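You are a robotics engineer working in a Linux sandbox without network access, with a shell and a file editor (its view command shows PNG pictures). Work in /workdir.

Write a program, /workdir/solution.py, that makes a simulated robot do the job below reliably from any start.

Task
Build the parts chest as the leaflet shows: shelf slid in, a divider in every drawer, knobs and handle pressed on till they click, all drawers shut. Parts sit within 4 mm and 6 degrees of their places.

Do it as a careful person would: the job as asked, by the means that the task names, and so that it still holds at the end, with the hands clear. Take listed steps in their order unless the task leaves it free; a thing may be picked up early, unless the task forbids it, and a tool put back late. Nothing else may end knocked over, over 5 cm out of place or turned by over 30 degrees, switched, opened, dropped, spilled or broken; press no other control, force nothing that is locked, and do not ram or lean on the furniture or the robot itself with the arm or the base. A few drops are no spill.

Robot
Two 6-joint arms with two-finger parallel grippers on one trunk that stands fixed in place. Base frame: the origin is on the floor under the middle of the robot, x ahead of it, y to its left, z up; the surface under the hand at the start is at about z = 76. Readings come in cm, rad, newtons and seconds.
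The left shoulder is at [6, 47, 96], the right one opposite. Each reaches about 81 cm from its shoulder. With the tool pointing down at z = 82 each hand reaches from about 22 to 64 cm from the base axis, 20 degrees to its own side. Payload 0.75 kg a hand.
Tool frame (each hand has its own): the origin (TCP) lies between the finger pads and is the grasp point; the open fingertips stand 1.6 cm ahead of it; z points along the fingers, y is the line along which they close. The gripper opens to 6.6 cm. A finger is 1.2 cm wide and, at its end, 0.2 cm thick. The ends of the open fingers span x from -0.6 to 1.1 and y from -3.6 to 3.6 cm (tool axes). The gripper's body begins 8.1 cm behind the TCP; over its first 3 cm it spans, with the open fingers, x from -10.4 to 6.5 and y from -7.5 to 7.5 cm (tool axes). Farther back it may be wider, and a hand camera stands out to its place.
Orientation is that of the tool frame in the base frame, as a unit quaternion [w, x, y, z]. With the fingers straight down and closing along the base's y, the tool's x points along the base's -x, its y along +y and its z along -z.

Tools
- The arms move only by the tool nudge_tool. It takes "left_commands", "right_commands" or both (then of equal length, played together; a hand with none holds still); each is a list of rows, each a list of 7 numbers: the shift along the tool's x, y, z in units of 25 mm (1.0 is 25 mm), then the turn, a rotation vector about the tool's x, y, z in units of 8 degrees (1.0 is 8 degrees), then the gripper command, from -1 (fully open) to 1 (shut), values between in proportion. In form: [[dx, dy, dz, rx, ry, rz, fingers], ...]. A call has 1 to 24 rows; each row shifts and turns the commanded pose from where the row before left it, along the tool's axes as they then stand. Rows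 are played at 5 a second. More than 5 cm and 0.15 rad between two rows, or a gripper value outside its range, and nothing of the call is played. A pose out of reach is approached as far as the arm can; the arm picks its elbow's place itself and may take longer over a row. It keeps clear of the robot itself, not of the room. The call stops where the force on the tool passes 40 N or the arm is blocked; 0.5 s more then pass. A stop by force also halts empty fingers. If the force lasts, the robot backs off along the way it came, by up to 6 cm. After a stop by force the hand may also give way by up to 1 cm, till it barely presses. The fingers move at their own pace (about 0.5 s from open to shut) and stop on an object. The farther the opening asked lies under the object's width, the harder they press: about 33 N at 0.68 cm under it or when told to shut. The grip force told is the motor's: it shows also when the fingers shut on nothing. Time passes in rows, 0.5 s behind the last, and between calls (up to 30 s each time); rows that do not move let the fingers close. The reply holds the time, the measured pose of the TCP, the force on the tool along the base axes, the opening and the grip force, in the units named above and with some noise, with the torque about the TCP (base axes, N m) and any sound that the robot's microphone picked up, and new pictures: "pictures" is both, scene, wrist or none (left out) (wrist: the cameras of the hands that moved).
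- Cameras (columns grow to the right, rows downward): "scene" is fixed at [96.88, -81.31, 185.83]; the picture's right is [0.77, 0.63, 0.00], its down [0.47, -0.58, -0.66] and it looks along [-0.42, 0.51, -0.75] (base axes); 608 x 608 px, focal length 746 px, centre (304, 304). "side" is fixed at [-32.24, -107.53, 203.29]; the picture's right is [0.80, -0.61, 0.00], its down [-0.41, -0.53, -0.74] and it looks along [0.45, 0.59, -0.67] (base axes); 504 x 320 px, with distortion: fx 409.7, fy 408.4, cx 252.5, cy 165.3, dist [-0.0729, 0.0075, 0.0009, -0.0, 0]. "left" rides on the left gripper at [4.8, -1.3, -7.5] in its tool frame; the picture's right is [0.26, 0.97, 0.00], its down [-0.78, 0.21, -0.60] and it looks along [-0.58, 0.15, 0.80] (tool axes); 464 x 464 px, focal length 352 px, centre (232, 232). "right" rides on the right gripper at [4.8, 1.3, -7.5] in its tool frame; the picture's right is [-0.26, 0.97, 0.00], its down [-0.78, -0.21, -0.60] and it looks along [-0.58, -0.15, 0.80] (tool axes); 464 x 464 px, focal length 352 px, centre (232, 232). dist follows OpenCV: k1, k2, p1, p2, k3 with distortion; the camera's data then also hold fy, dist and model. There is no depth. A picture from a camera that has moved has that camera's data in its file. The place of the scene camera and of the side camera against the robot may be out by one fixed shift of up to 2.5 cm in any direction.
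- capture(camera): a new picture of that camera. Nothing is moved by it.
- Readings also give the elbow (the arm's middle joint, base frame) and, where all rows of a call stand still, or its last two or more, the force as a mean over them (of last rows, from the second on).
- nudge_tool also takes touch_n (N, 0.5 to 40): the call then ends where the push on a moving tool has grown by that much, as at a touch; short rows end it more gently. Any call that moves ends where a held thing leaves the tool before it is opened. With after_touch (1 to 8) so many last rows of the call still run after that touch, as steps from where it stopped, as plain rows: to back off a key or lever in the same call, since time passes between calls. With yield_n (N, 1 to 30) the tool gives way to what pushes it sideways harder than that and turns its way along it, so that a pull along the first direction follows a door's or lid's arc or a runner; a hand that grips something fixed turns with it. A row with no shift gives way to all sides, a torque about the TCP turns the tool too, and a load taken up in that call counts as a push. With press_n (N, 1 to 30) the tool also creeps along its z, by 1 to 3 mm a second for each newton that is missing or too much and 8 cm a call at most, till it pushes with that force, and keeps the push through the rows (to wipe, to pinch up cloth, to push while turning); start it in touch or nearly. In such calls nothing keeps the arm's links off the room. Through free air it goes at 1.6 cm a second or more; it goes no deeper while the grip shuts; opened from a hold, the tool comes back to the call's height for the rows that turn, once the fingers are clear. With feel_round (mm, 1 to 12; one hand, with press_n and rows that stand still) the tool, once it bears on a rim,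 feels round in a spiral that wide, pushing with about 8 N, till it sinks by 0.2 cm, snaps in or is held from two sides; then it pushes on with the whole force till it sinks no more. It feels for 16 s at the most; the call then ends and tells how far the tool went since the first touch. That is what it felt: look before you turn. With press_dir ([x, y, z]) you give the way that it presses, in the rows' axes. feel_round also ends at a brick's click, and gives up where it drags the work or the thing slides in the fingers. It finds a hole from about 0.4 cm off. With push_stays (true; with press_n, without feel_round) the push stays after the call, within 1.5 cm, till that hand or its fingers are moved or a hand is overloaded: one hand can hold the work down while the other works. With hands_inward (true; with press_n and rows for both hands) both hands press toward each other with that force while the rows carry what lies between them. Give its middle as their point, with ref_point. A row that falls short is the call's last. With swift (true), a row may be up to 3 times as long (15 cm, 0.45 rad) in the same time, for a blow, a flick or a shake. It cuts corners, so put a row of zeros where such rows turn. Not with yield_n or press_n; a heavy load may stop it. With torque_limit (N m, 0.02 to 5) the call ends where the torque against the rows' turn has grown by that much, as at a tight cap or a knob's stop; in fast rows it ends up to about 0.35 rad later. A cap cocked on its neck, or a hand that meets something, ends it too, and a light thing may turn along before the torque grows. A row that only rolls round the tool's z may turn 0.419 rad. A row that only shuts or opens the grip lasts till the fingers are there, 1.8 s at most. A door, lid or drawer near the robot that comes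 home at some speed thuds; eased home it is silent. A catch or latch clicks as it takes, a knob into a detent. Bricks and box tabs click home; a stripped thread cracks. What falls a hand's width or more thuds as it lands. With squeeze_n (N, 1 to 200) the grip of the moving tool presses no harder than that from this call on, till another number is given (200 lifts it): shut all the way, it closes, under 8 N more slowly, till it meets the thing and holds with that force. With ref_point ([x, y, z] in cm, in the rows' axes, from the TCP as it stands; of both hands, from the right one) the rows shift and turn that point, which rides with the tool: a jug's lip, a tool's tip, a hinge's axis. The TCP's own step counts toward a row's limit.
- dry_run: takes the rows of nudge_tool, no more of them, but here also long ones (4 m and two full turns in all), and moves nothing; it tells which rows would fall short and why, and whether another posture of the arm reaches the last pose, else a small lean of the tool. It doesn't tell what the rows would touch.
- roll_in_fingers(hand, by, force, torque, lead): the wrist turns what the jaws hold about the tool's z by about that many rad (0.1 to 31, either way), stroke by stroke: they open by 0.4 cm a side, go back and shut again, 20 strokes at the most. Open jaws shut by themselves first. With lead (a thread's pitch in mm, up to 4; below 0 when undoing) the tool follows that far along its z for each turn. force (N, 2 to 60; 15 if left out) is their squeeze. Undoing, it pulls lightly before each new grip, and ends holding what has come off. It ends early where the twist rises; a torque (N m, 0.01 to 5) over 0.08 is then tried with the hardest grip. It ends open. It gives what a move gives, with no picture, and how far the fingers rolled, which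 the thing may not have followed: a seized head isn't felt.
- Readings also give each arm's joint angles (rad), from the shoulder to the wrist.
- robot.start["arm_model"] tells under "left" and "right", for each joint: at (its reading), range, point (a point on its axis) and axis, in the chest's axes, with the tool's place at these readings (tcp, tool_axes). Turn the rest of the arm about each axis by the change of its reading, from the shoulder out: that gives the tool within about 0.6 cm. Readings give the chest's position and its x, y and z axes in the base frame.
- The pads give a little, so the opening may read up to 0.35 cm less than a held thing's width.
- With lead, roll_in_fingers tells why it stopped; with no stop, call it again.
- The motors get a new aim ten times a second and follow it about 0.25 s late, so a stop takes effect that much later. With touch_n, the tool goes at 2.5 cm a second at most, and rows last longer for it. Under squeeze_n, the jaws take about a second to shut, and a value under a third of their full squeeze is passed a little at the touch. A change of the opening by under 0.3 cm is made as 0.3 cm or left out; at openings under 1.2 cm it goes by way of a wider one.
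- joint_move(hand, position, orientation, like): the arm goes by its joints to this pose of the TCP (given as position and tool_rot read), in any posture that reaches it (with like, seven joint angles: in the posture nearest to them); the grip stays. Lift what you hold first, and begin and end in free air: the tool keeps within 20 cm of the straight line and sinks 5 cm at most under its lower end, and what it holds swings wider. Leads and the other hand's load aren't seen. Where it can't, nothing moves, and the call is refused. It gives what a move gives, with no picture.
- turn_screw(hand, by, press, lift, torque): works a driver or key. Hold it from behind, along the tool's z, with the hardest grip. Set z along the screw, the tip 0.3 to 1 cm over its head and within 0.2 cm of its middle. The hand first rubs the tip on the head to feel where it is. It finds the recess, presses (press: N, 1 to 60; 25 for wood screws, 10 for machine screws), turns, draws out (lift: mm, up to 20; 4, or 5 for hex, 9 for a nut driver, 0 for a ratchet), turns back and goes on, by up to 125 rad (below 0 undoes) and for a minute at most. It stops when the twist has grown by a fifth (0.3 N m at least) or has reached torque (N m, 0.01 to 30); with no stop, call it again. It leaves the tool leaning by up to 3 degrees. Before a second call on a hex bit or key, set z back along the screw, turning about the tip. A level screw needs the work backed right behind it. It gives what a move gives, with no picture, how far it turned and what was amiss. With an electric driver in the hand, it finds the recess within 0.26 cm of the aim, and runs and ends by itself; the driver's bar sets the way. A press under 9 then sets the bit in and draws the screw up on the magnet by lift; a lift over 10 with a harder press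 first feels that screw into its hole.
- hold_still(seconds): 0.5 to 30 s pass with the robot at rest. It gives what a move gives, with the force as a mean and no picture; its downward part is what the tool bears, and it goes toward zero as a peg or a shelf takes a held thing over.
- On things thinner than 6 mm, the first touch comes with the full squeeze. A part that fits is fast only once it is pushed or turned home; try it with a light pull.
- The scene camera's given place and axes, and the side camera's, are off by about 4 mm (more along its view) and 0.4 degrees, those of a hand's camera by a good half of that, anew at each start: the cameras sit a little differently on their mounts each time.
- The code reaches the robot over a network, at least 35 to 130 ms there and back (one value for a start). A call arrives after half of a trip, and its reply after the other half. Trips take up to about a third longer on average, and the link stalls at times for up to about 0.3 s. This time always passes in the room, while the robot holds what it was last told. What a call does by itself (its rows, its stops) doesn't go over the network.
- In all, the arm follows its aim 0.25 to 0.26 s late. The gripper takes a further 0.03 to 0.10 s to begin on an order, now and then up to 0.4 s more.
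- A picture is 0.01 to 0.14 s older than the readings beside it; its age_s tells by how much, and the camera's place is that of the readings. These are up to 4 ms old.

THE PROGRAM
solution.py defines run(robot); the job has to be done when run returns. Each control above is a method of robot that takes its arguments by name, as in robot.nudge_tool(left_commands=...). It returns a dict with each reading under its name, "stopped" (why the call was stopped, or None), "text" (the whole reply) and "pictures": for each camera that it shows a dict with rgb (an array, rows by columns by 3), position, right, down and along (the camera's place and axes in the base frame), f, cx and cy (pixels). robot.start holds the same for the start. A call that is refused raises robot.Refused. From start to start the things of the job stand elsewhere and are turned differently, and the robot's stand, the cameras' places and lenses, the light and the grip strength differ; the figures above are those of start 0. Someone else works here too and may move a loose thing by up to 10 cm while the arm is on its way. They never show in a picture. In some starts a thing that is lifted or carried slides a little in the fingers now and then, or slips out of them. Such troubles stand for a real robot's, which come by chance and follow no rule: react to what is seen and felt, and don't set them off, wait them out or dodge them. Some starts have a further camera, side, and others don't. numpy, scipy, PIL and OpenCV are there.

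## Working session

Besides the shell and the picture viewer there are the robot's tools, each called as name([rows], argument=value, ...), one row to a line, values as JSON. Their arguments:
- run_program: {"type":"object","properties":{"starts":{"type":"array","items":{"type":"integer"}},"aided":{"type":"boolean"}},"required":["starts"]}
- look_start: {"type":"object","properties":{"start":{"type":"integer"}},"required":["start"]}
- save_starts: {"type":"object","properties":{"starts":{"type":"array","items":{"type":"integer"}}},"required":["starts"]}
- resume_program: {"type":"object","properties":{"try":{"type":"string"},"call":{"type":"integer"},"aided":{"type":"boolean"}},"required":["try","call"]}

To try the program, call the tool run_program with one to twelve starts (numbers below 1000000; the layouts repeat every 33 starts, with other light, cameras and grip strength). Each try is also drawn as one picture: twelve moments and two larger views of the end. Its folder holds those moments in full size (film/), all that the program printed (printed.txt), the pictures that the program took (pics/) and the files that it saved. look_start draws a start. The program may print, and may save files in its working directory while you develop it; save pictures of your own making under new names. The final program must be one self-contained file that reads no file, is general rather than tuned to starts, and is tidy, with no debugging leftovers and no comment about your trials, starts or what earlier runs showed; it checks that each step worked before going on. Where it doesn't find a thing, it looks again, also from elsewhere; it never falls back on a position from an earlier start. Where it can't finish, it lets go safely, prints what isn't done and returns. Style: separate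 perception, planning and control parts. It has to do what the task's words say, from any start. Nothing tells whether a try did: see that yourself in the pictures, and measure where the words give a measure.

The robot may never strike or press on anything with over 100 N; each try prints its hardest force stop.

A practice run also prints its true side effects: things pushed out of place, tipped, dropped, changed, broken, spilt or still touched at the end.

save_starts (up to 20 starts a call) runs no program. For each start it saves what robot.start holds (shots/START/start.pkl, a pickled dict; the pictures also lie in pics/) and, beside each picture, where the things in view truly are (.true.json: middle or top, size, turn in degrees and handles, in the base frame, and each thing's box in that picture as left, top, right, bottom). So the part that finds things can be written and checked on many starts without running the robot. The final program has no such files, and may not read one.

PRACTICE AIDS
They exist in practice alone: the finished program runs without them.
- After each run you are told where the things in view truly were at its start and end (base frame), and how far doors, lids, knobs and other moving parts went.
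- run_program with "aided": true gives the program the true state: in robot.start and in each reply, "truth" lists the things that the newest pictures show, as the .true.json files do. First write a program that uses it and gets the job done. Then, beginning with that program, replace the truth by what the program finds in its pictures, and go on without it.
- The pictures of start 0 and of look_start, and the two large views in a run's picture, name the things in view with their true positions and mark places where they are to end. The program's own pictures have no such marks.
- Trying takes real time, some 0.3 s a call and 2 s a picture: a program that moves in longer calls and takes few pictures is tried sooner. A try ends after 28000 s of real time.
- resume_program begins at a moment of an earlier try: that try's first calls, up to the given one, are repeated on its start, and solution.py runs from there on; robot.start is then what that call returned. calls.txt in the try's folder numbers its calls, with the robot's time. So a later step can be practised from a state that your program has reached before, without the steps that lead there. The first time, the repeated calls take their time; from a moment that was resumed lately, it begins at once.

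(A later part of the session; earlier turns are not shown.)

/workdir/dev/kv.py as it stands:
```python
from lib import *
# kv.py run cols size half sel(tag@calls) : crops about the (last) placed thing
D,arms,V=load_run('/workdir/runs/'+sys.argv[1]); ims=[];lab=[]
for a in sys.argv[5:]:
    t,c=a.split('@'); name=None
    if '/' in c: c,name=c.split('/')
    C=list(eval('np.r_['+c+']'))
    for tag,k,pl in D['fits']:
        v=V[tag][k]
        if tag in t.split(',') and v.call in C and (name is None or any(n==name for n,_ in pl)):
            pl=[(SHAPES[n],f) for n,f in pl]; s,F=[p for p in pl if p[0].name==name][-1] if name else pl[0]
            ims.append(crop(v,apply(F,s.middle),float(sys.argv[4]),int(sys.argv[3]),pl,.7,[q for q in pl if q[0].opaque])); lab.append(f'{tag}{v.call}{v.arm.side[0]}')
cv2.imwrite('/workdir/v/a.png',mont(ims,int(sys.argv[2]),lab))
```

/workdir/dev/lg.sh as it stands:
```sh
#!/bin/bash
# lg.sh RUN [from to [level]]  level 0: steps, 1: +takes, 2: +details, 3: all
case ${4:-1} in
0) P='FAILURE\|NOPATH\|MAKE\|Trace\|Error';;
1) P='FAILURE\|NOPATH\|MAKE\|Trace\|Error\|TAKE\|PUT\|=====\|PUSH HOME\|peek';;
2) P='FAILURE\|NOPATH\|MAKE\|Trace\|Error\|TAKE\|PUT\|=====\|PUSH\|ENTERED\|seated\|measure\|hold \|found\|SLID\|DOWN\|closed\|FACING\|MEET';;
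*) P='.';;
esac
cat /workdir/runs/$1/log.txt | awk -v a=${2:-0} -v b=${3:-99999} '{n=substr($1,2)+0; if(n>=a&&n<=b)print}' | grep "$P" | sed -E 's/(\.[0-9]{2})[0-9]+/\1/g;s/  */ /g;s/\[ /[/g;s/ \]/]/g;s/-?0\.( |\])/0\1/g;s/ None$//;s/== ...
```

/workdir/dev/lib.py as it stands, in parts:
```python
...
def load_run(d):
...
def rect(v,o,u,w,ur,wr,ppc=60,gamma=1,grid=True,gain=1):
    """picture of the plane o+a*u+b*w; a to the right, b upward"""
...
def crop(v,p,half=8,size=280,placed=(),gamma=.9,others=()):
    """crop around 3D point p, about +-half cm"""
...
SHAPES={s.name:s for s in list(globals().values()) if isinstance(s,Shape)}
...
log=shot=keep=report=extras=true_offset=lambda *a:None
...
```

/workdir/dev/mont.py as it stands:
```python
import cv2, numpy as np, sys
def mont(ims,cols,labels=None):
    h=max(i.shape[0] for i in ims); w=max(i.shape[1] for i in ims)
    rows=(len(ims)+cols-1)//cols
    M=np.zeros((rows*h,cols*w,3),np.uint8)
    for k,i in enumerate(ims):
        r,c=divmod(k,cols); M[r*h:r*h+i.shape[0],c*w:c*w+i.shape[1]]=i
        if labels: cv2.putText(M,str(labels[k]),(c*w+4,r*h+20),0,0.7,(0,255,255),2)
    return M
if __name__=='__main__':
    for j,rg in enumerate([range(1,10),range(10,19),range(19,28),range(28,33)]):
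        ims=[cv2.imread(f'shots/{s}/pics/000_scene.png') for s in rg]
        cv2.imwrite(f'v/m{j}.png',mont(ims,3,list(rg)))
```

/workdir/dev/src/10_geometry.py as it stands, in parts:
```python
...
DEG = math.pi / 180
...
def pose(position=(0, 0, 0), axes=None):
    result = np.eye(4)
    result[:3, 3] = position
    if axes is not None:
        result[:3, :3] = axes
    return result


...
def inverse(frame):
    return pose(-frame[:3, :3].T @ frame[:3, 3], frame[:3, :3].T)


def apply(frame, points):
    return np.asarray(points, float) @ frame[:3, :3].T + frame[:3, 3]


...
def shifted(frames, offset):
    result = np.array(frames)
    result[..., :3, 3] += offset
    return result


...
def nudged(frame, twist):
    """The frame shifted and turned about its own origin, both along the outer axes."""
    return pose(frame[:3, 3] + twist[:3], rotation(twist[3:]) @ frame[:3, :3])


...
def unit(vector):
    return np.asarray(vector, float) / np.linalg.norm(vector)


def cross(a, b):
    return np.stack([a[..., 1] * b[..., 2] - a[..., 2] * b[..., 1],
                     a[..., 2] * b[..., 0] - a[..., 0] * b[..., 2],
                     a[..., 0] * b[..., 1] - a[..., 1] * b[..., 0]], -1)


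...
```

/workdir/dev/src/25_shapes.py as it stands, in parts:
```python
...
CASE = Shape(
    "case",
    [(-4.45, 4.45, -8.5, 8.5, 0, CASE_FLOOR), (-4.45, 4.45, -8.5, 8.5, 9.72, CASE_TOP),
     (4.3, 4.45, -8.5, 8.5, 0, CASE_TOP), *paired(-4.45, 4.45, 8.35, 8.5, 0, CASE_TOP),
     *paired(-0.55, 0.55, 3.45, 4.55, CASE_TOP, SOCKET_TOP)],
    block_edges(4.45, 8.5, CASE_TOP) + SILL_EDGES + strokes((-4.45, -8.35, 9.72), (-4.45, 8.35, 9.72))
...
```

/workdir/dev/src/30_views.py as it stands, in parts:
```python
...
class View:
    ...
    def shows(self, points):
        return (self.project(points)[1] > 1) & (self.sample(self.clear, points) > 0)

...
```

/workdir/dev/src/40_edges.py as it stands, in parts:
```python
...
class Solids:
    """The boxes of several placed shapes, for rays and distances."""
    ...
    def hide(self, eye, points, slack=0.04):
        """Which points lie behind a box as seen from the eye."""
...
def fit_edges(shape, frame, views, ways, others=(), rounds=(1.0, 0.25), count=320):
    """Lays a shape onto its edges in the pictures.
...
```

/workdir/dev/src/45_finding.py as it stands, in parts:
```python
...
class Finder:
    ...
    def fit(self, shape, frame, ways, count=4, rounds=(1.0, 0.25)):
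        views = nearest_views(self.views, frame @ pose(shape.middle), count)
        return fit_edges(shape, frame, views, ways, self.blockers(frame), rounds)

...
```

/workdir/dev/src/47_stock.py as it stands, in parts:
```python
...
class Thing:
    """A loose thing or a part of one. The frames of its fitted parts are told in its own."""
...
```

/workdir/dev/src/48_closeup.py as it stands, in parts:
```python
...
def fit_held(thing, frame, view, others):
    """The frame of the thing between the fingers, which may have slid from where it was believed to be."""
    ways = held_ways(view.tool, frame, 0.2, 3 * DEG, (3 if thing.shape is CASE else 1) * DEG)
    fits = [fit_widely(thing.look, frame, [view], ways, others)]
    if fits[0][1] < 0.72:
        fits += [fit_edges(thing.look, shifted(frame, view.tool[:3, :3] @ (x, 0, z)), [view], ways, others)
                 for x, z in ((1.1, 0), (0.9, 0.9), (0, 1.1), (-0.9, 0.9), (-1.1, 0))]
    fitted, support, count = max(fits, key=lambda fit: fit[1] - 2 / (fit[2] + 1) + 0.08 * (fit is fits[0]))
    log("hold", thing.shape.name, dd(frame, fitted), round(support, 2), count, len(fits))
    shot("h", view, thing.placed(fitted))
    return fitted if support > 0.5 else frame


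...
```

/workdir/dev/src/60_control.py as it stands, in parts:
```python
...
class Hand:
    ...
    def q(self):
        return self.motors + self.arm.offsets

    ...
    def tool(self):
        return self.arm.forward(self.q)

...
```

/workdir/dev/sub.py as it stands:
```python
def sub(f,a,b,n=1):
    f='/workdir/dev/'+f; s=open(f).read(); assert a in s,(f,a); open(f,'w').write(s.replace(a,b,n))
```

View /workdir/runs/022_start10/film.png

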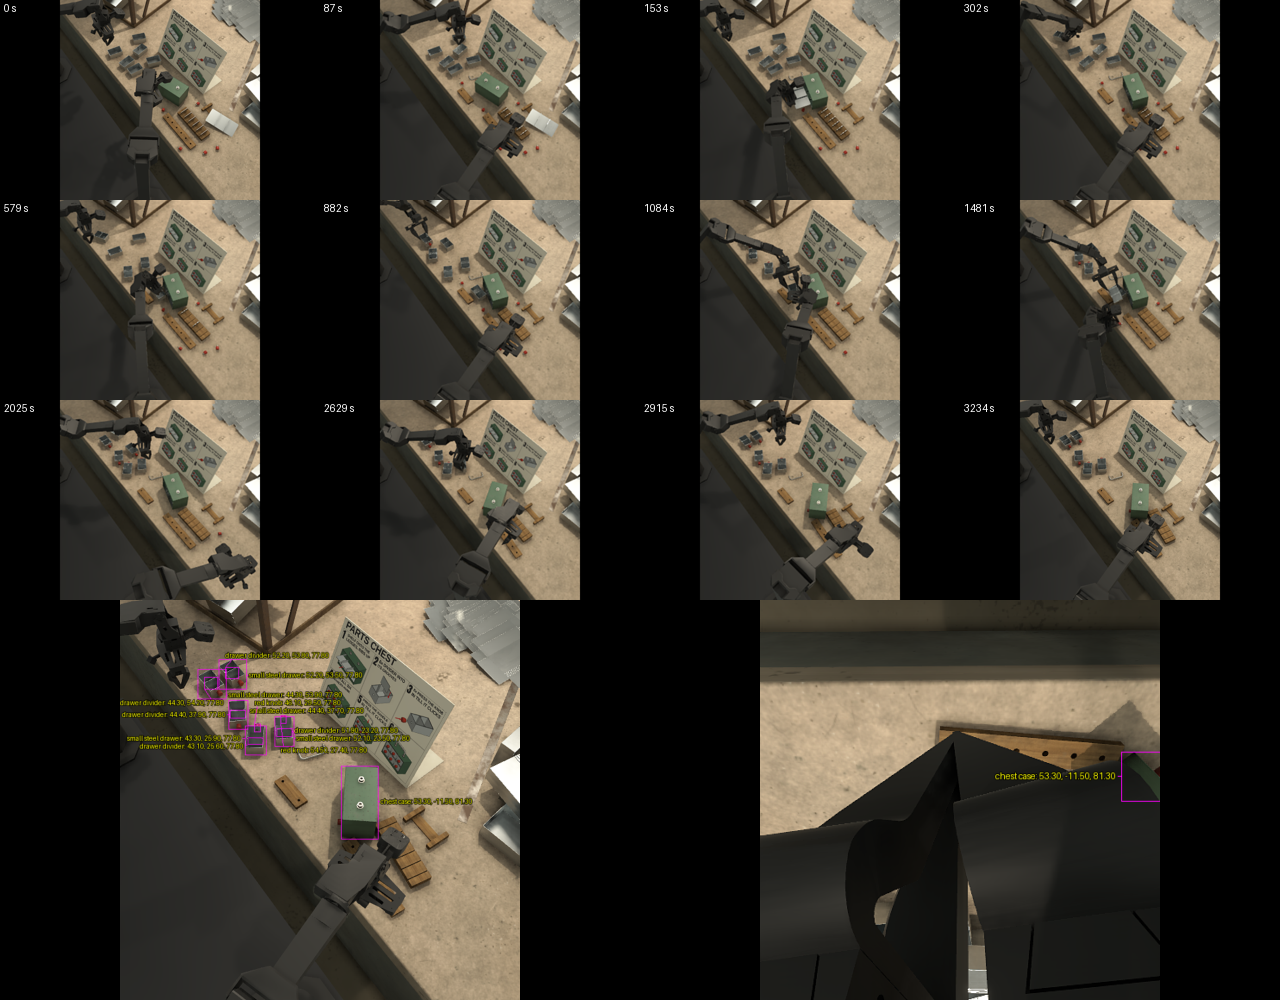

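```bash
cd /workdir/dev; grep -h "confirm long\|found long" /workdir/runs/022_start10/log.txt | sed -E 's/  */ /g' | tail -9 | cut -c1-90; W=150 ./lg.sh 022_start10 1335 1445 2 | grep -v "PUSH [0-9]"; python3 kv.py 022_start10 4 280 6 h@930,932/drawer o@934/drawer m@965/drawer m@918,922/drawer m@999,1003/drawer
```

```text
[1144] confirm long strip [-0. -0. 0. 0. 0. -0.02] 0.98 213
[1210] confirm long strip [-0. -0.01 0. 0. 0. -0. ] 0.96 219
[1261] confirm long strip [-0. -0.03 0. 0. 0. 0.02] 0.96 220
[1484] confirm long strip [ 0.55 0.02 0. 0. 0. -3.27] 0.86 186
[1539] confirm long strip [ 0.44 0.15 0. 0. 0. -2.46] 0.81 186
[1596] confirm long strip [ 0.02 0.03 0. 0. 0. -0.3 ] 0.8 196
[1654] confirm long strip [ 0. -0. 0. 0. 0. 0.] 0.8 196
[1711] confirm long strip [-0. -0.01 0. 0. 0. 0.03] 0.76 202
[1771] confirm long strip [ 0.03 0.05 0. 0. 0. -0.06] 0.77 205
1337 measure case [55.04 -4.3 76.04 -18.75 0.1] [0 -0.09 0.02 -0.08 0.09 -0.05] 0.78 56
1344 closed 1.37
1345 hold case [-0.06 0.22 0.02 0.77 0.3 0.07] 0.87 48 1
1345 PUT case [49.55 -4. 76. -75. 0]
1346 hold case [-0.04 -0.79 -0.34 -4.4 0.27 -0.02] 0.87 43 1
1350 measure case [49.61 -3.98 76.01 -75.44 0.1] [0.02 -0.1 0.01 0.05 0.09 -0.35] 0.84 57
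1350 = pushing a shelf home cpu78 w1199
1350 PUSH HOME shelf left 0 36 0.0 0.16
1352 measure case [49.61 -4.25 75.96 -74.87 0.06] [0.26 -0.07 -0.04 -0.05 -0.04 0.58] 0.94 94
1352 seated shelf [-0.33 -0.09 0.14 0 0 -0.42] 0.85 64 [-0.27 -0.04 0.02]
1357 PUSH HOME shelf left 0 36 0.0 0.19
1358 measure case [49.63 -4.4 75.97 -74.56 0.18] [0.15 -0.02 -0.03 -0.17 -0.06 0.31] 0.94 97
1358 seated shelf [-0.09 -0.06 0.13 0 0 0.05] 0.83 60 [0.05 -0.03 0.02]
1358 = fitting a drawer cpu78 w1204
1358 TAKE drawer left [-2.6 0 1.4] 0 25 0.0 [53.54 38.08 76. 90.61 0]
1360 measure drawer [53.66 38.04 76.03 90.03 0.46] [-0.04 -0.12 0.03 -0.02 0.46 -0.57] 0.85 141
1365 measure drawer [53.64 38.06 76.02 89.85 0.52] [0.02 0.02 0.02 -0.07 0.51 -0.18] 0.84 141
1369 closed 5.09
1370 hold drawer [-0.11 -0.02 -0.02 -0.38 1.02 0.41] 0.82 129 1
1386 ENTERED -0.28 of 0.9 [0.36 -0.17]
1400 ENTERED -0.17 of 0.9 [0.12 -0.14]
1414 ENTERED -0.2 of 0.9 [0.46 -0.17]
1427 ENTERED 0.7 of 0.9 [-0.16 -0.17]
1430 SLID [-2.58 -0.06 0.31] -2.89
1432 = pushing a drawer home cpu80 w1252
1432 PUSH HOME drawer left 0 36 0.0 1.06
1433 measure case [50.01 -6.33 76.09 -70.14 0.6] [-0.54 -0.52 0.03 0.01 -0.29 -1.91] 0.97 147
1433 seated drawer [-2.64 -0.01 0.21 -0.01 0 -1.11] 0.88 83 [-2.43 0.04 0.1]
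1438 PUSH HOME drawer left 0 36 0.0 0.79
1439 measure case [50.09 -6.62 76.07 -68.81 0.62] [0.3 -0.02 0.01 0.1 -0.34 1.33] 0.93 141
1439 seated drawer [-0.26 -0.03 0.17 0.01 0 0.71] 0.83 69 [-0.13 -0.08 0.1]
1443 PUSH HOME drawer left 0 36 0.0 0.90
1444 measure case [50.2 -6.89 76.08 -67.22 0.64] [0.29 0 0.01 0.08 -0.36 1.59] 0.94 142
1444 seated drawer [-0.35 -0.11 0.21 0 0 -0.01] 0.89 68 [-0.01 -0.07 0.1]
```

View /workdir/v/a.png

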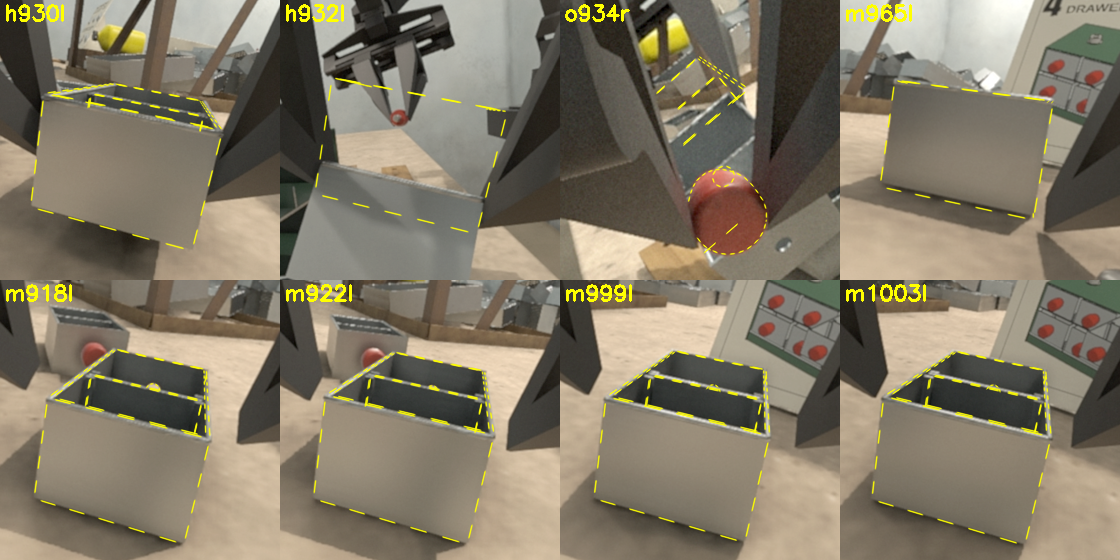

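```bash
cd /workdir/dev; W=120 ./lg.sh 022_start15 625 657 3 | grep -v "trust\|confirm [lrsc]"; W=150 ./lg.sh 022_start1 70 103 3 | grep  "TAKE\|meas\|FAIL\|found"; W=150 ./lg.sh 022_start15 900 1003 3 | grep "TAKE\|PUT\|SIGHT\|ENTERED\|hold" | head -24;  python3 kv.py 022_start15 4 280 5 o@925:945/drawer
```

```text
626 hold drawer [0.22 -0.12 0 -0.83 -0.28 0.79] 0.88 81 1
630 measure drawer [41.41 27.94 76.01 -151. 0.36] [-0.08 0.06 0.01 0.1 -0.35 -0.71] 0.91 98
630 = fitting a knob cpu40 w571
630 TAKE knob right [-1.36 0 -0.28] 180 40 0.0 [44.27 -15.73 76.8 140.16 0]
632 measure knob [45.99 -15.84 76.81 -9.84 0.01] [-1.39 -1.02 0.01 0.01 0 -150] 0.32 37
632 FAILURE the knob is not where it was fit_knob>fetch>shift>carry>take>close_on>measure cpu41 w575
656 confirm drawer [0.13 0.01 0 0 0 0.77] 0.9 434
656 confirm drawer [0 0.15 0 0 0 -0.05] 0.94 401
656 confirm drawer [0.26 -0.22 0 0 0 -0.22] 0.86 338
656 confirm drawer [0 -0.02 0 0 0 0.26] 0.86 415
656 confirm drawer [0.15 0.04 0 0 0 0.6] 0.92 381
656 confirm drawer [-0.08 -0.17 0 0 0 -1.49] 0.89 337
656 confirm knob [-0.03 0.03 0 0 0 1.29] 0.94 89
656 confirm knob [-0.01 -0.07 0 0 0 -2.27] 0.98 89
656 confirm handle [-0.81 0.13 0 0 0 -1.28] 0.37 114
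656 found knob [40.4 -18.3 76.8 126.88 0] [1.32 4.46 0 0 0 -13.28]
656 handles [(array([48.9 , -11.95, 76.62, -151.26, 93.5]), 0.89, 209)]
656 found handle [48.9 -11.95 76.62 -151.26 93.5] [0.35 1.16 -0.08 17.85 -92.25 16.79]
76 measure drawer [43.87 27.87 76.01 179.74 0.03] [0.04 0 0.01 0 0.03 -0.46] 0.91 61
76 TAKE drawer left [0.5 0 1.4] 0 20 0.0 [57.24 21.38 76. 7.76 0]
77 measure drawer [57.95 21.68 76.06 6.29 0.04] [0.74 0.2 0.06 -0.03 0.01 -1.47] 0.26 73
77 FAILURE the drawer is not where it was fit_divider>shift>carry>take>close_on>measure cpu15 w112
101 found rest [61.85 -43.1 76. -5. 0]
101 found drawer [66.18 22.43 76. 7.83 0] [8.99 -0.17 0 0 0 0.07]
103 TAKE drawer left [1. 0 1.4] 0 40 0.0 [47.68 2.76 76. 15.34 0]
906 hold case [0 -0.18 -0.03 -0.32 0.59 1.23] 0.53 40 6
906 PUT case [47.2 6. 76. 15. 0]
907 hold case [-0.02 0.1 -0.04 0.59 0.12 -0.14] 0.54 40 6
912 TAKE drawer left [-2.6 0 1.4] 0 25 0.0 [49.26 51.76 76. 120.26 0]
919 hold drawer [-0.09 -0.09 -0.07 -1.25 1.33 0.36] 0.84 126 1
921 SIGHT drawer lead [-10.01 0.01 0.86] rot [0.62 -2.12 1.1] ERR [-0.13 -0.23 0.1]
925 SIGHT drawer lead [-9.68 -0.01 0.28] rot [0.36 0.07 -0.21] ERR [-0.25 -0.12 0.08]
929 SIGHT drawer lead [-8.47 -0.03 0.35] rot [-0.09 0.19 -1.97] ERR [-0.36 -0.06 0.06]
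929 ENTERED 0.24 of 0.9 [-0.03 0.08]
931 SIGHT drawer lead [-8.87 -0.16 0.38] rot [0.28 -0.11 1.9] ERR [-0.41 -0.04 0.17]
939 SIGHT drawer lead [-9.54 0.27 0.19] rot [0.33 -0.07 0.13] ERR [-0.4 -0.06 0.08]
948 SIGHT drawer lead [-8.91 0.02 0.36] rot [0.44 0.19 -1.9] ERR [-0.41 -0.02 0.08]
948 ENTERED -0.2 of 0.9 [0.02 0.09]
950 SIGHT drawer lead [-9.32 0.03 0.36] rot [0.02 -0.15 1.02] ERR [-0.24 -0.26 0.04]
956 SIGHT drawer lead [-9.46 0.18 0.3] rot [0.13 -0.14 -0.12] ERR [-0.3 -0.17 0.09]
964 SIGHT drawer lead [-8.71 0.09 0.53] rot [-0.03 0.63 -1.61] ERR [0 -0.13 0.18]
964 ENTERED 0.0 of 0.9 [0.09 0.26]
966 SIGHT drawer lead [-9.63 0.22 0.6] rot [0.26 -0.37 -0.07] ERR [-0.33 -0.09 0.08]
974 SIGHT drawer lead [-9.58 -0.02 0.16] rot [0.36 -0.1 0.53] ERR [-0.3 -0.07 0.05]
980 SIGHT drawer lead [-8.57 -0.3 0.63] rot [-0.53 0.71 -2.43] ERR [-0.04 -0.22 0.18]
980 ENTERED 0.14 of 0.9 [-0.3 0.36]
982 SIGHT drawer lead [-9.59 -0.26 0.64] rot [0.16 -0.36 0.45] ERR [0.13 -0.18 0.11]
989 SIGHT drawer lead [-9.32 0.08 0.5] rot [-0.01 0.04 0.18] ERR [0.16 -0.25 0.1]
992 SIGHT drawer lead [-8.43 -0.02 0.72] rot [-0.02 0.21 -1.4] ERR [0.14 -0.27 0.13]
```

View /workdir/v/a.png

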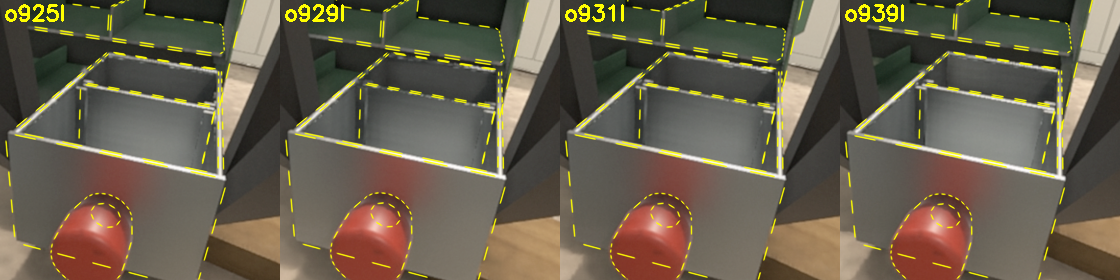

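```bash
cd /workdir/dev; cat > t_mouth.py <<'E'
from lib import *
ims=[]
for run in ('022_start15','022_start27'):
    D,arms,V=load_run('/workdir/runs/'+run); got=0
    for tag,k,pl in D['fits']:
        v=V[tag][k]
        if pl and pl[0][0]=='case' and (tag=='w' and got==0 or tag=='m' and v.call>850 and got==1 and (inverse(pl[0][1])@v.camera)[2,3]<16 and (inverse(pl[0][1])@v.camera)[0,3]<-8):
            F=pl[0][1]@pose((-4.3,0,0)); got+=1; e=(inverse(pl[0][1])@v.camera)[:3,3]; print(run,v.call,e)
            for y0 in (-9,6):
                ims.append(rect(v,F[:3,3],-F[:3,1],F[:3,2],(y0,y0+3),(3.6,7),ppc=95,gamma=.5,gain=1.3))
cv2.imwrite('/workdir/v/a.png',mont(ims,4))
E
python3 t_mouth.py
```

```text
022_start15 39 [-16.21  16.44  18.02]
022_start15 912 [-16.79   1.2   13.54]
022_start27 33 [-16.07  19.22  14.54]
022_start27 1186 [-16.86   1.5   12.56]
```

View /workdir/v/a.png

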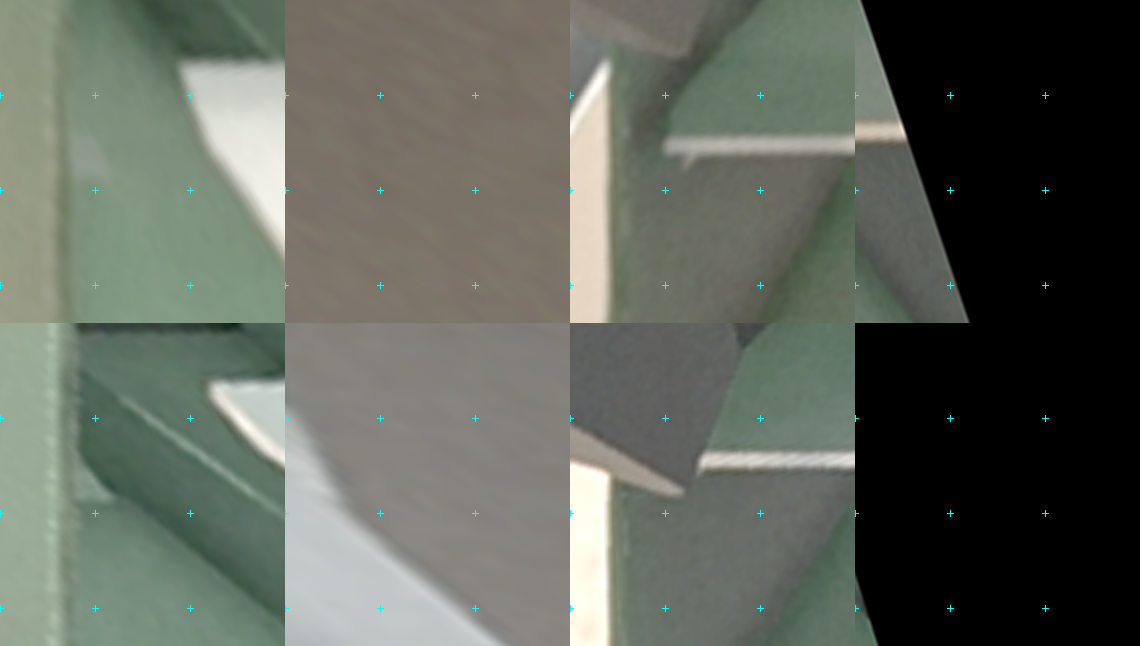

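```bash
cd /workdir/dev; cat > t_mouth.py <<'E'
from lib import *
C=[]
for d in sorted(glob.glob('/workdir/runs/02[12]*')):
    D,arms,V=load_run(d); own=[]
    for tag,k,pl in D['fits']:
        v=V[tag][k]
        if pl and pl[0][0]=='case' and tag in 'wmo':
            F=pl[0][1]; e=(inverse(F)@v.camera)[:3,3]
            for s in (1,-1):
                p=apply(F,np.array([[-4.2,s*8.0,5.2]]))
                if e[0]<-8 and s*e[1]<5 and v.shows(p)[0] and not Solids([(SHAPES[n],f) for n,f in pl[1:] if n=='drawer']+[(CASE,F)]).hide(v.camera[:3,3],p)[0]:
                    r=e-(-4.2,s*8,5.2); own.append((np.linalg.norm(r)+1.5*r[2],d,v,F,s,r))
    own.sort(key=lambda c:c[0]); C+=own[:1]
C.sort(key=lambda c:c[0]); ims=[]
for c,d,v,F,s,r in C[:8]:
    print(d[-11:],v.call,s,r)
    G=F@pose((-4.2,s*8,5)); ims.append(rect(v,G[:3,3],G[:3,1]*s,G[:3,2],(-1.5,1),(-1.2,1.3),ppc=112,gamma=.55,gain=1.4))
cv2.imwrite('/workdir/v/a.png',mont(ims,4))
E
python3 t_mouth.py
```

```text
021_start27 47 -1 [-10.     6.38   5.15]
/021_start4 70 -1 [-9.99  6.57  5.4 ]
/022_start1 1340 -1 [-12.87   3.47   4.75]
022_start27 43 -1 [-9.99  6.39  5.49]
/022_start4 79 -1 [-9.76  6.59  5.65]
022_start10 1599 -1 [-13.73   3.91   4.84]
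/021_start1 53 -1 [-8.3   6.17  6.73]
022_start11 54 -1 [-8.83  6.25  7.14]
```

View /workdir/v/a.png

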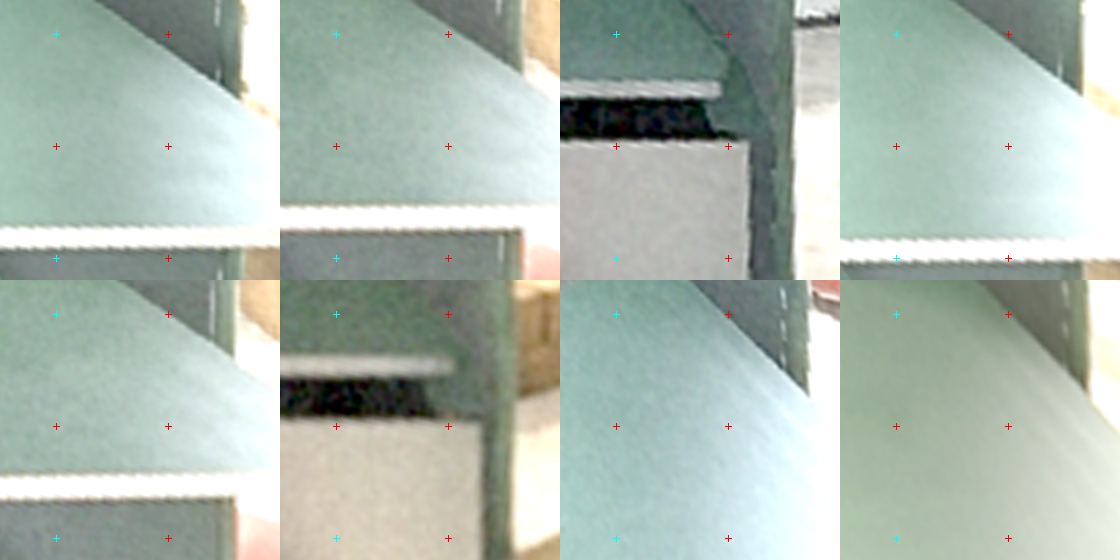

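```bash
cd /workdir/dev; python3 - <<'E'
from sub import sub
sub('src/48_closeup.py','''        fits += [fit_edges(thing.look, shifted(frame, view.tool[:3, :3] @ (x, 0, z)), [view], ways, others)
                 for x, z in ((1.1, 0), (0.9, 0.9), (0, 1.1), (-0.9, 0.9), (-1.1, 0))]
''','''        down = unit(-Z + view.tool[2, 1] * view.tool[:3, 1])
        slides = [side * 0.8 * cross(down, view.tool[:3, 1]) + drop * down for side in (-1, 1) for drop in (0, 0.9)]
        far = [fit_edges(thing.look, shifted(frame, slide), [view], ways, others)
               for slide in slides + [drop * down for drop in (0.7, 1.3, 1.9, 2.5)]]
        fits += [fit for fit in far if fit[1] > 0.68]
''')
E
cat > t_hold.py <<'E'
from lib import *
import lib,re
for run in sys.argv[1:]:
    D,arms,V=load_run('/workdir/runs/'+run); LG=[l for l in open('/workdir/runs/'+run+'/log.txt') if re.match(r'\[\d+\] hold',l)]
    H=[(V['h'][k],pl) for t,k,pl in D['fits'] if t=='h']
    for (v,pl),l in zip(H,LG):
        n=[float(x) for x in re.findall(r'-?\d+\.?\d*(?:e-?\d+)?',l)]
        if n[-1]==1: continue
        t=Thing(SHAPES[pl[0][0]]); F=pl[0][1]
        for nm,f in pl[1:]:
            p=Thing(SHAPES[nm]); p.frame=inverse(F)@f; p.home=True; t.fitted.append(p)
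        prior=F@inverse(nudged(np.eye(4),np.r_[n[1:4],np.array(n[4:7])*DEG])); L=[]; lib.log=lambda *a:L.append(a)
        fit_held(t,prior,v,[]); print(run,v.call,t.shape.name,'old',n[1:4],n[7:9],'new',*L[-1][2:])
E
python3 t_hold.py 022_start{4,27,1,10,15,11} | cut -c1-150
```

```text
022_start27 120 drawer old [-0.09, 0.03, 0.03] [0.71, 95.0] new [-0.09  0.03  0.03  0.13  0.34 -0.07] 0.72 95 1
022_start27 121 drawer old [0.03, -0.02, -0.0] [0.67, 95.0] new [ 0.03 -0.02 -0.   -0.13 -0.97 -0.19] 0.68 95 2
022_start27 135 drawer old [0.0, 0.05, 0.03] [0.71, 95.0] new [ 0.    0.05  0.03  0.8   0.27 -0.25] 0.7 96 3
022_start27 136 drawer old [-0.01, -0.01, 0.0] [0.68, 95.0] new [-0.01 -0.03 -0.04 -0.47 -0.4   0.26] 0.69 96 3
022_start27 212 drawer old [-0.04, -0.0, -0.05] [0.7, 91.0] new [-0.02  0.   -0.03 -0.3   0.08  0.14] 0.71 92 1
022_start27 225 drawer old [0.1, 0.02, -0.09] [0.67, 103.0] new [ 0.1   0.01 -0.09  0.04 -1.34 -1.14] 0.67 103 1
022_start27 227 drawer old [-0.01, -0.06, 0.07] [0.71, 103.0] new [-0.01 -0.06  0.07 -0.37  0.44  0.79] 0.71 103 1
022_start27 237 drawer old [0.06, -0.01, -0.07] [0.7, 73.0] new [ 0.06  0.   -0.07  0.54 -0.7   0.27] 0.7 73 2
022_start27 239 drawer old [0.23, 0.03, 0.12] [0.61, 73.0] new [-0.4  -0.02  0.2  -0.79 -1.08  0.58] 0.73 54 2
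022_start27 292 drawer old [0.01, 0.02, 0.01] [0.64, 95.0] new [-0.01  0.02  0.03 -0.1  -0.48 -0.28] 0.65 95 1
022_start27 293 drawer old [0.38, -0.07, -2.07] [0.57, 95.0] new [-0.61  0.16  0.13  0.01 -5.86 -1.15] 0.45 89 1
022_start27 306 drawer old [0.05, -0.01, -0.12] [0.66, 103.0] new [ 0.07 -0.01 -0.14 -0.4  -1.38 -0.44] 0.66 103 1
022_start27 307 drawer old [0.0, -0.05, 0.09] [0.67, 103.0] new [-0.   -0.05  0.09  0.05  0.31  0.9 ] 0.66 103 1
022_start27 378 drawer old [0.02, 0.01, -1.93] [0.79, 95.0] new [ 0.01  0.05 -1.94  0.59 -0.36 -0.9 ] 0.8 96 1
022_start27 393 handle old [0.1, 0.02, 0.2] [0.68, 25.0] new [-0.57  0.03 -0.35  0.42  3.9  -0.65] 0.8 31 3
022_start27 488 drawer old [-0.03, -0.05, 0.08] [0.72, 73.0] new [ 0.07 -0.03  0.03 -0.2   0.48 -0.41] 0.75 73 1
022_start27 807 drawer old [0.03, 0.01, -0.09] [0.7, 103.0] new [ 0.03  0.01 -0.09  0.62  0.62 -0.15] 0.72 103 1
022_start27 808 drawer old [0.03, -0.03, 0.03] [0.69, 103.0] new [ 0.03 -0.04  0.03 -0.7  -1.9   0.12] 0.67 103 1
022_start27 879 drawer old [-0.21, 0.03, 0.05] [0.68, 95.0] new [-0.21  0.03  0.05  0.23 -0.64 -0.46] 0.68 95 1
022_start27 880 drawer old [-0.01, 0.01, -0.0] [0.69, 95.0] new [-0.01  0.01  0.   -0.1   1.43  0.11] 0.69 95 1
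022_start1 178 drawer old [-0.05, -0.01, -0.02] [0.7, 103.0] new [-0.02 -0.01 -0.03  0.02  0.24 -0.09] 0.71 103 2
022_start1 301 drawer old [-0.03, -0.02, -0.04] [0.71, 103.0] new [-0.05 -0.02 -0.03 -0.65 -0.25 -0.11] 0.75 103 1
022_start1 303 drawer old [0.07, -0.03, -0.05] [0.65, 103.0] new [-0.05  0.03 -0.05  0.58  0.59  0.1 ] 0.67 103 1
022_start1 381 drawer old [0.07, -0.0, -0.05] [0.72, 103.0] new [ 0.06 -0.   -0.05 -0.23 -0.03  0.23] 0.76 103 1
022_start1 383 drawer old [-0.02, -0.0, -0.02] [0.67, 103.0] new [-0.02  0.01 -0.02 -0.01  0.27 -0.13] 0.71 103 3
022_start1 441 drawer old [0.02, 0.0, -0.03] [0.72, 103.0] new [ 0.01  0.   -0.02 -0.21 -0.23 -0.01] 0.74 103 1
022_start1 443 drawer old [0.01, 0.02, -0.04] [0.67, 103.0] new [-0.03  0.02 -0.01  0.37  0.28 -0.06] 0.7 103 2
022_start1 848 drawer old [0.01, -0.01, -0.06] [0.68, 95.0] new [ 0.01 -0.   -0.06  0.29  0.62 -0.43] 0.7 96 3
022_start1 850 drawer old [-0.02, -0.0, -0.02] [0.71, 95.0] new [-0.02  0.01 -0.02 -0.15 -0.07  0.24] 0.69 96 3
022_start10 48 case old [-0.73, 0.33, 0.02] [0.64, 36.0] new [ 0.11 -1.02 -0.87 -5.96  1.43 -5.12] 0.81 44 2
022_start10 99 drawer old [0.0, -0.01, -0.02] [0.59, 52.0] new [-0.   -0.02 -0.02 -0.09  0.48  0.03] 0.59 52 1
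022_start10 100 drawer old [0.0, -0.01, 0.01] [0.58, 52.0] new [-0.01 -0.01  0.01 -0.02  0.95  0.  ] 0.57 52 1
022_start10 932 drawer old [-0.63, -0.02, 0.88] [0.61, 39.0] new [  0.65  -0.04  -2.41  -0.18 -14.92   0.67] 0.71 77 2
022_start10 961 drawer old [-0.03, -0.01, -1.09] [0.56, 27.0] new [-0.02 -0.03 -2.78  0.7  -1.28  0.16] 0.91 77 5
022_start10 1156 drawer old [0.01, -0.05, 0.01] [0.66, 103.0] new [ 0.01 -0.05  0.01 -0.2  -0.01  0.37] 0.65 103 2
022_start10 1157 drawer old [-0.01, 0.04, 0.01] [0.68, 103.0] new [-0.01  0.04  0.01  0.47  0.34  0.05] 0.68 103 3
022_start15 120 drawer old [-0.08, -0.02, -0.11] [0.71, 103.0] new [-0.01 -0.03 -0.08 -0.39  0.33 -0.02] 0.71 103 2
022_start15 178 drawer old [-0.03, -0.05, -0.02] [0.69, 103.0] new [ 0.02 -0.06 -0.06 -0.19 -0.26  0.06] 0.72 103 1
022_start15 179 drawer old [0.0, -0.03, -0.06] [0.65, 103.0] new [-0.   -0.04 -0.06 -0.53  0.13 -0.14] 0.68 103 3
022_start15 257 drawer old [-0.04, -0.02, -0.07] [0.62, 103.0] new [ 0.01 -0.03 -0.06 -0.59  0.2  -0.13] 0.68 103 1
022_start15 310 drawer old [0.01, -0.05, -0.02] [0.72, 103.0] new [ 0.07 -0.06 -0.06  0.03 -0.32 -0.18] 0.74 103 1
022_start15 373 drawer old [0.04, -0.06, -0.07] [0.67, 103.0] new [ 0.01 -0.06 -0.05  0.02 -0.08 -0.07] 0.7 103 4
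022_start15 375 drawer old [-0.12, -0.04, 0.02] [0.71, 103.0] new [-0.07 -0.04  0.   -0.66  0.64 -0.25] 0.76 103 1
022_start15 797 drawer old [0.13, -0.03, 0.06] [0.71, 103.0] new [ 0.13 -0.03  0.06  0.19 -1.57  0.47] 0.71 103 1
022_start15 798 drawer old [-0.12, 0.02, 0.07] [0.69, 103.0] new [-0.12  0.02  0.07  0.78  3.3   0.21] 0.7 103 2
022_start15 906 case old [-0.0, -0.18, -0.03] [0.53, 40.0] new [-0.   -0.18 -0.03 -0.3   0.59  1.24] 0.48 40 1
022_start15 907 case old [-0.02, 0.1, -0.04] [0.54, 40.0] new [-0.01  0.1  -0.04  0.58  0.08 -0.15] 0.54 40 1
022_start15 1044 case old [-0.05, 0.17, -0.11] [0.54, 39.0] new [-0.07  0.13 -0.1   0.58  1.39  2.16] 0.54 40 1
022_start15 1045 case old [0.02, 0.22, -0.1] [0.54, 39.0] new [ 0.02  0.23 -0.11  1.15 -0.11  0.07] 0.56 40 1
022_start11 256 drawer old [0.01, 0.03, -0.0] [0.71, 103.0] new [ 0.    0.03  0.   -0.05 -0.28  0.13] 0.74 103 1
022_start11 258 drawer old [-0.09, 0.01, -0.02] [0.69, 103.0] new [-0.04  0.01 -0.03  0.32  0.5  -0.09] 0.7 103 3
022_start11 389 drawer old [-0.09, -0.0, -0.1] [0.68, 103.0] new [-0.09  0.   -0.1  -0.86  0.12 -0.  ] 0.68 103 1
022_start11 785 drawer old [-0.01, 0.02, -0.0] [0.64, 78.0] new [-0.33 -0.02  0.24 -0.68  6.18  0.21] 0.75 93 1
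022_start11 786 drawer old [0.11, -0.03, -0.1] [0.62, 78.0] new [ 0.1  -0.02 -0.09  0.12 -3.08 -0.09] 0.61 79 1
022_start11 811 drawer old [-0.01, 0.03, -0.04] [0.46, 108.0] new [-0.01  0.02 -0.05  0.24  0.2   0.11] 0.46 109 1
022_start11 932 drawer old [-0.08, -0.03, -0.04] [0.7, 95.0] new [-0.07 -0.03 -0.03  0.14 -0.09 -0.39] 0.71 96 3
022_start11 1087 drawer old [0.02, 0.04, -0.01] [0.7, 103.0] new [ 0.02  0.04 -0.01  0.28 -0.06 -0.28] 0.7 103 2
022_start11 1088 drawer old [-0.03, -0.02, 0.05] [0.72, 103.0] new [-0.03 -0.01  0.05 -0.48  0.33 -0.12] 0.72 103 1
022_start11 1178 drawer old [-0.07, -0.06, -0.05] [0.68, 103.0] new [ 0.05  0.02 -0.06 -0.43 -0.23 -0.13] 0.72 103 2
022_start11 1179 drawer old [0.07, 0.03, 0.0] [0.72, 103.0] new [ 0.1   0.03 -0.01  0.73 -0.96 -0.13] 0.74 103 1
```

```bash
cd /workdir/dev; python3 - <<'E'
from lib import *
ims=[];lab=[]
for r,cs in ((27,(239,293,225,393)),(11,(785,811)),(15,(906,)),(10,(99,))):
    D,arms,V=load_run(f'/workdir/runs/022_start{r}')
    for t,k,pl in D['fits']:
        v=V[t][k]
        if t=='h' and v.call in cs:
            pl=[(SHAPES[n],f) for n,f in pl]; ims.append(crop(v,apply(pl[0][1],pl[0][0].middle),9 if pl[0][0] is CASE else 5.5,290,pl,.7,[q for q in pl if q[0].opaque])); lab.append(f'{r}:{v.call}')
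cv2.imwrite('/workdir/v/a.png',mont(ims,4,lab))
E
sed -n 1,125p src/30*
```

```text
# ---------------------------------------------------------------------------
# Perception: pictures and self-calibration
# ---------------------------------------------------------------------------


STUFFS = ("bench", "steel", "wood", "red", "green")


class View:
    """One picture of a hand's camera; its place and colours follow that arm's calibration."""

    def __init__(self, picture, arm, motors, opening):
        self.rgb = picture["rgb"]
        self.focal = picture["f"]
        self.centre = np.array([picture["cx"], picture["cy"]]) - 0.5
        self.arm, self.motors, self.opening = arm, motors, opening
        self.update()

    def update(self):
        self.tool = self.arm.forward(self.motors + self.arm.offsets)
        self.camera = self.tool @ self.arm.mount

    def tones(self):
        """Lightness, warmth and greenness on a log scale, in which a change counts alike in light and shade."""
        balanced = cv2.transform(self.rgb.astype(np.float32), np.c_[np.diag(1 / self.arm.bench_colour), [16] * 3])
        logs = cv2.log(cv2.GaussianBlur(balanced, (0, 0), 0.7))
        return cv2.transform(logs, np.array([[1 / 3, 1 / 3, 1 / 3], [1.5, 0, -1.5], [-1, 2, -1]]))

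    def stuffs(self):
        """For each stuff, how much each pixel looks like it, from 0 to 255."""
        light, warm, green = cv2.split(cv2.blur(self.tones, (3, 3)))
        leafy = ramp(green, 0.09, 0.17) * ramp(warm, 0.1, -0.05)
        layers = (ramp(np.abs(warm), 0.17, 0.1) * ramp(np.abs(green), 0.07, 0.04) * ramp(light, 3.7, 4.1),
                  ramp(warm, -0.1, -0.3) * (1 - leafy), ramp(warm, 0.2, 0.4) * ramp(green, -0.12, -0.02),
                  ramp(green, -0.15, -0.35), leafy)
        return {name: (255 * layer).astype(np.uint8) for name, layer in zip(STUFFS, layers)}

    def clear(self):
        """The pixels that the hand's own fingers leave free."""
        mask = np.ones(self.rgb.shape[:2], np.uint8)
        for side, index in itertools.product((1, -1), range(len(FINGER) - 1)):
            corners = np.vstack([finger_corners(FINGER[index + k], self.opening, side) for k in (0, 1)])
            pixels, depths = self.project(apply(self.tool, corners))
            hull = cv2.convexHull(np.clip(pixels[depths > 0.2], -9000, 9000).astype(np.int32))
            cv2.fillConvexPoly(mask, hull, 0)
        return cv2.erode(mask, np.ones((9, 9), np.uint8), borderValue=0)

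    def sample(self, image, points):
        cells = np.clip(self.project(points)[0] + 0.5, 0, np.array(image.shape[1::-1]) - 1).astype(int)
        return image[cells[..., 1], cells[..., 0]]

    def shows(self, points):
        return (self.project(points)[1] > 1) & (self.sample(self.clear, points) > 0)

    def shows_in_hand(self, points):
        """Which points lie between the fingers with neither finger before them."""
        local, eye = apply(inverse(self.tool), points), self.arm.mount[:3, 3]
        x, y, z = (local + np.linspace(0.01, 0.6, 25)[:, None, None] * (eye - local)).T
        low, high, inner, _ = (np.interp(-z, -FINGER[:, 0], column) for column in FINGER.T[1:])
        blocked = (z < 1.7) & (x > low - 0.1) & (x < high + 0.1) & (np.abs(y) > self.opening / 2 + inner - 0.02)
        return (np.abs(local[:, 1]) < self.opening / 2 + 0.3) & (np.abs(local[:, 2]) < 5) & ~blocked.any(1)

    def project(self, points):
        """Pixels and depths of points in the base frame."""
        local = (np.asarray(points, float) - self.camera[:3, 3]) @ self.camera[:3, :3]
        depth = local[..., 2]
        return local[..., :2] / np.maximum(depth, 1e-3)[..., None] * self.focal + self.centre, depth

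    def rays(self, pixels):
        flat = (np.asarray(pixels, float) - self.centre) / self.focal
        return flat @ self.camera[:3, :2].T + self.camera[:3, 2]

    def on_level(self, pixels, z):
        rays = self.rays(pixels)
        return self.camera[:3, 3] + rays * ((z - self.camera[2, 3]) / np.minimum(rays[..., 2:], -1e-3))

    def level_homography(self, corner, cell, z):
        """From the cells of a level grid (columns along x, rows along y) to pixels."""
        lens = np.array([[self.focal, 0, self.centre[0]], [0, self.focal, self.centre[1]], [0, 0, 1]])
        origin = np.array([corner[0], corner[1], z]) - self.camera[:3, 3]
        return lens @ self.camera[:3, :3].T @ np.c_[X * cell, Y * cell, origin]


def warp(image, homography, size):
    return cv2.warpPerspective(image, homography, size, flags=cv2.INTER_LINEAR | cv2.WARP_INVERSE_MAP)


def bench_colour(views):
    """The bench's colour in one camera's pictures: the commonest among the bright pixels."""
    pixels = np.vstack([view.rgb[::6, ::6][view.clear[::6, ::6] > 0] for view in views]).astype(float)
    logs = np.log(pixels[(pixels.mean(1) > 90) & (pixels.max(1) < 250)] + 1)
    logs -= logs.mean(1, keepdims=True)
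    colour = np.median(logs, axis=0)
    for _ in range(5):
        colour = logs[np.linalg.norm(logs - colour, axis=1) < 0.05].mean(0)
    return np.exp(colour)


def bench_features(view, cell=0.1, size=520):
    """Pixels, places and descriptors of the specks on the bench, found in a view from straight above."""
    middle = view.on_level(view.centre, TABLE_Z)[:2]
    corner = middle - cell * size / 2
    corner[0] = max(corner[0], 35.0)
    homography = view.level_homography(corner, cell, TABLE_Z)
    grey = cv2.cvtColor(view.rgb, cv2.COLOR_RGB2GRAY)
    top = warp(grey, homography, (size, size))
    mask = cv2.erode((top > 0.4 * np.percentile(grey, 80)).astype(np.uint8), np.ones((9, 9), np.uint8))
    keys, descriptors = cv2.SIFT_create(900, contrastThreshold=0.008).detectAndCompute(top, mask)
    if descriptors is None:
        return np.zeros((0, 2)), np.zeros((0, 2)), np.zeros((0, 128), np.float32)
    cells = np.array([key.pt for key in keys]) - 0.25
    places = corner + cells * cell
    near = np.linalg.norm(places - view.camera[:2, 3], axis=1) < 1.7 * (view.camera[2, 3] - TABLE_Z)
    return cv2.perspectiveTransform(cells[None], homography)[0][near], places[near], descriptors[near]


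def match_features(first, second, reach=7.0):
    """Indices of the features that two views share on one plane."""
    (_, places_a, a), (_, places_b, b) = first, second
    if min(len(a), len(b)) < 12:
        return None
    keep_a = np.flatnonzero(np.all((places_a > places_b.min(0) - 3) & (places_a < places_b.max(0) + 3), 1))
```

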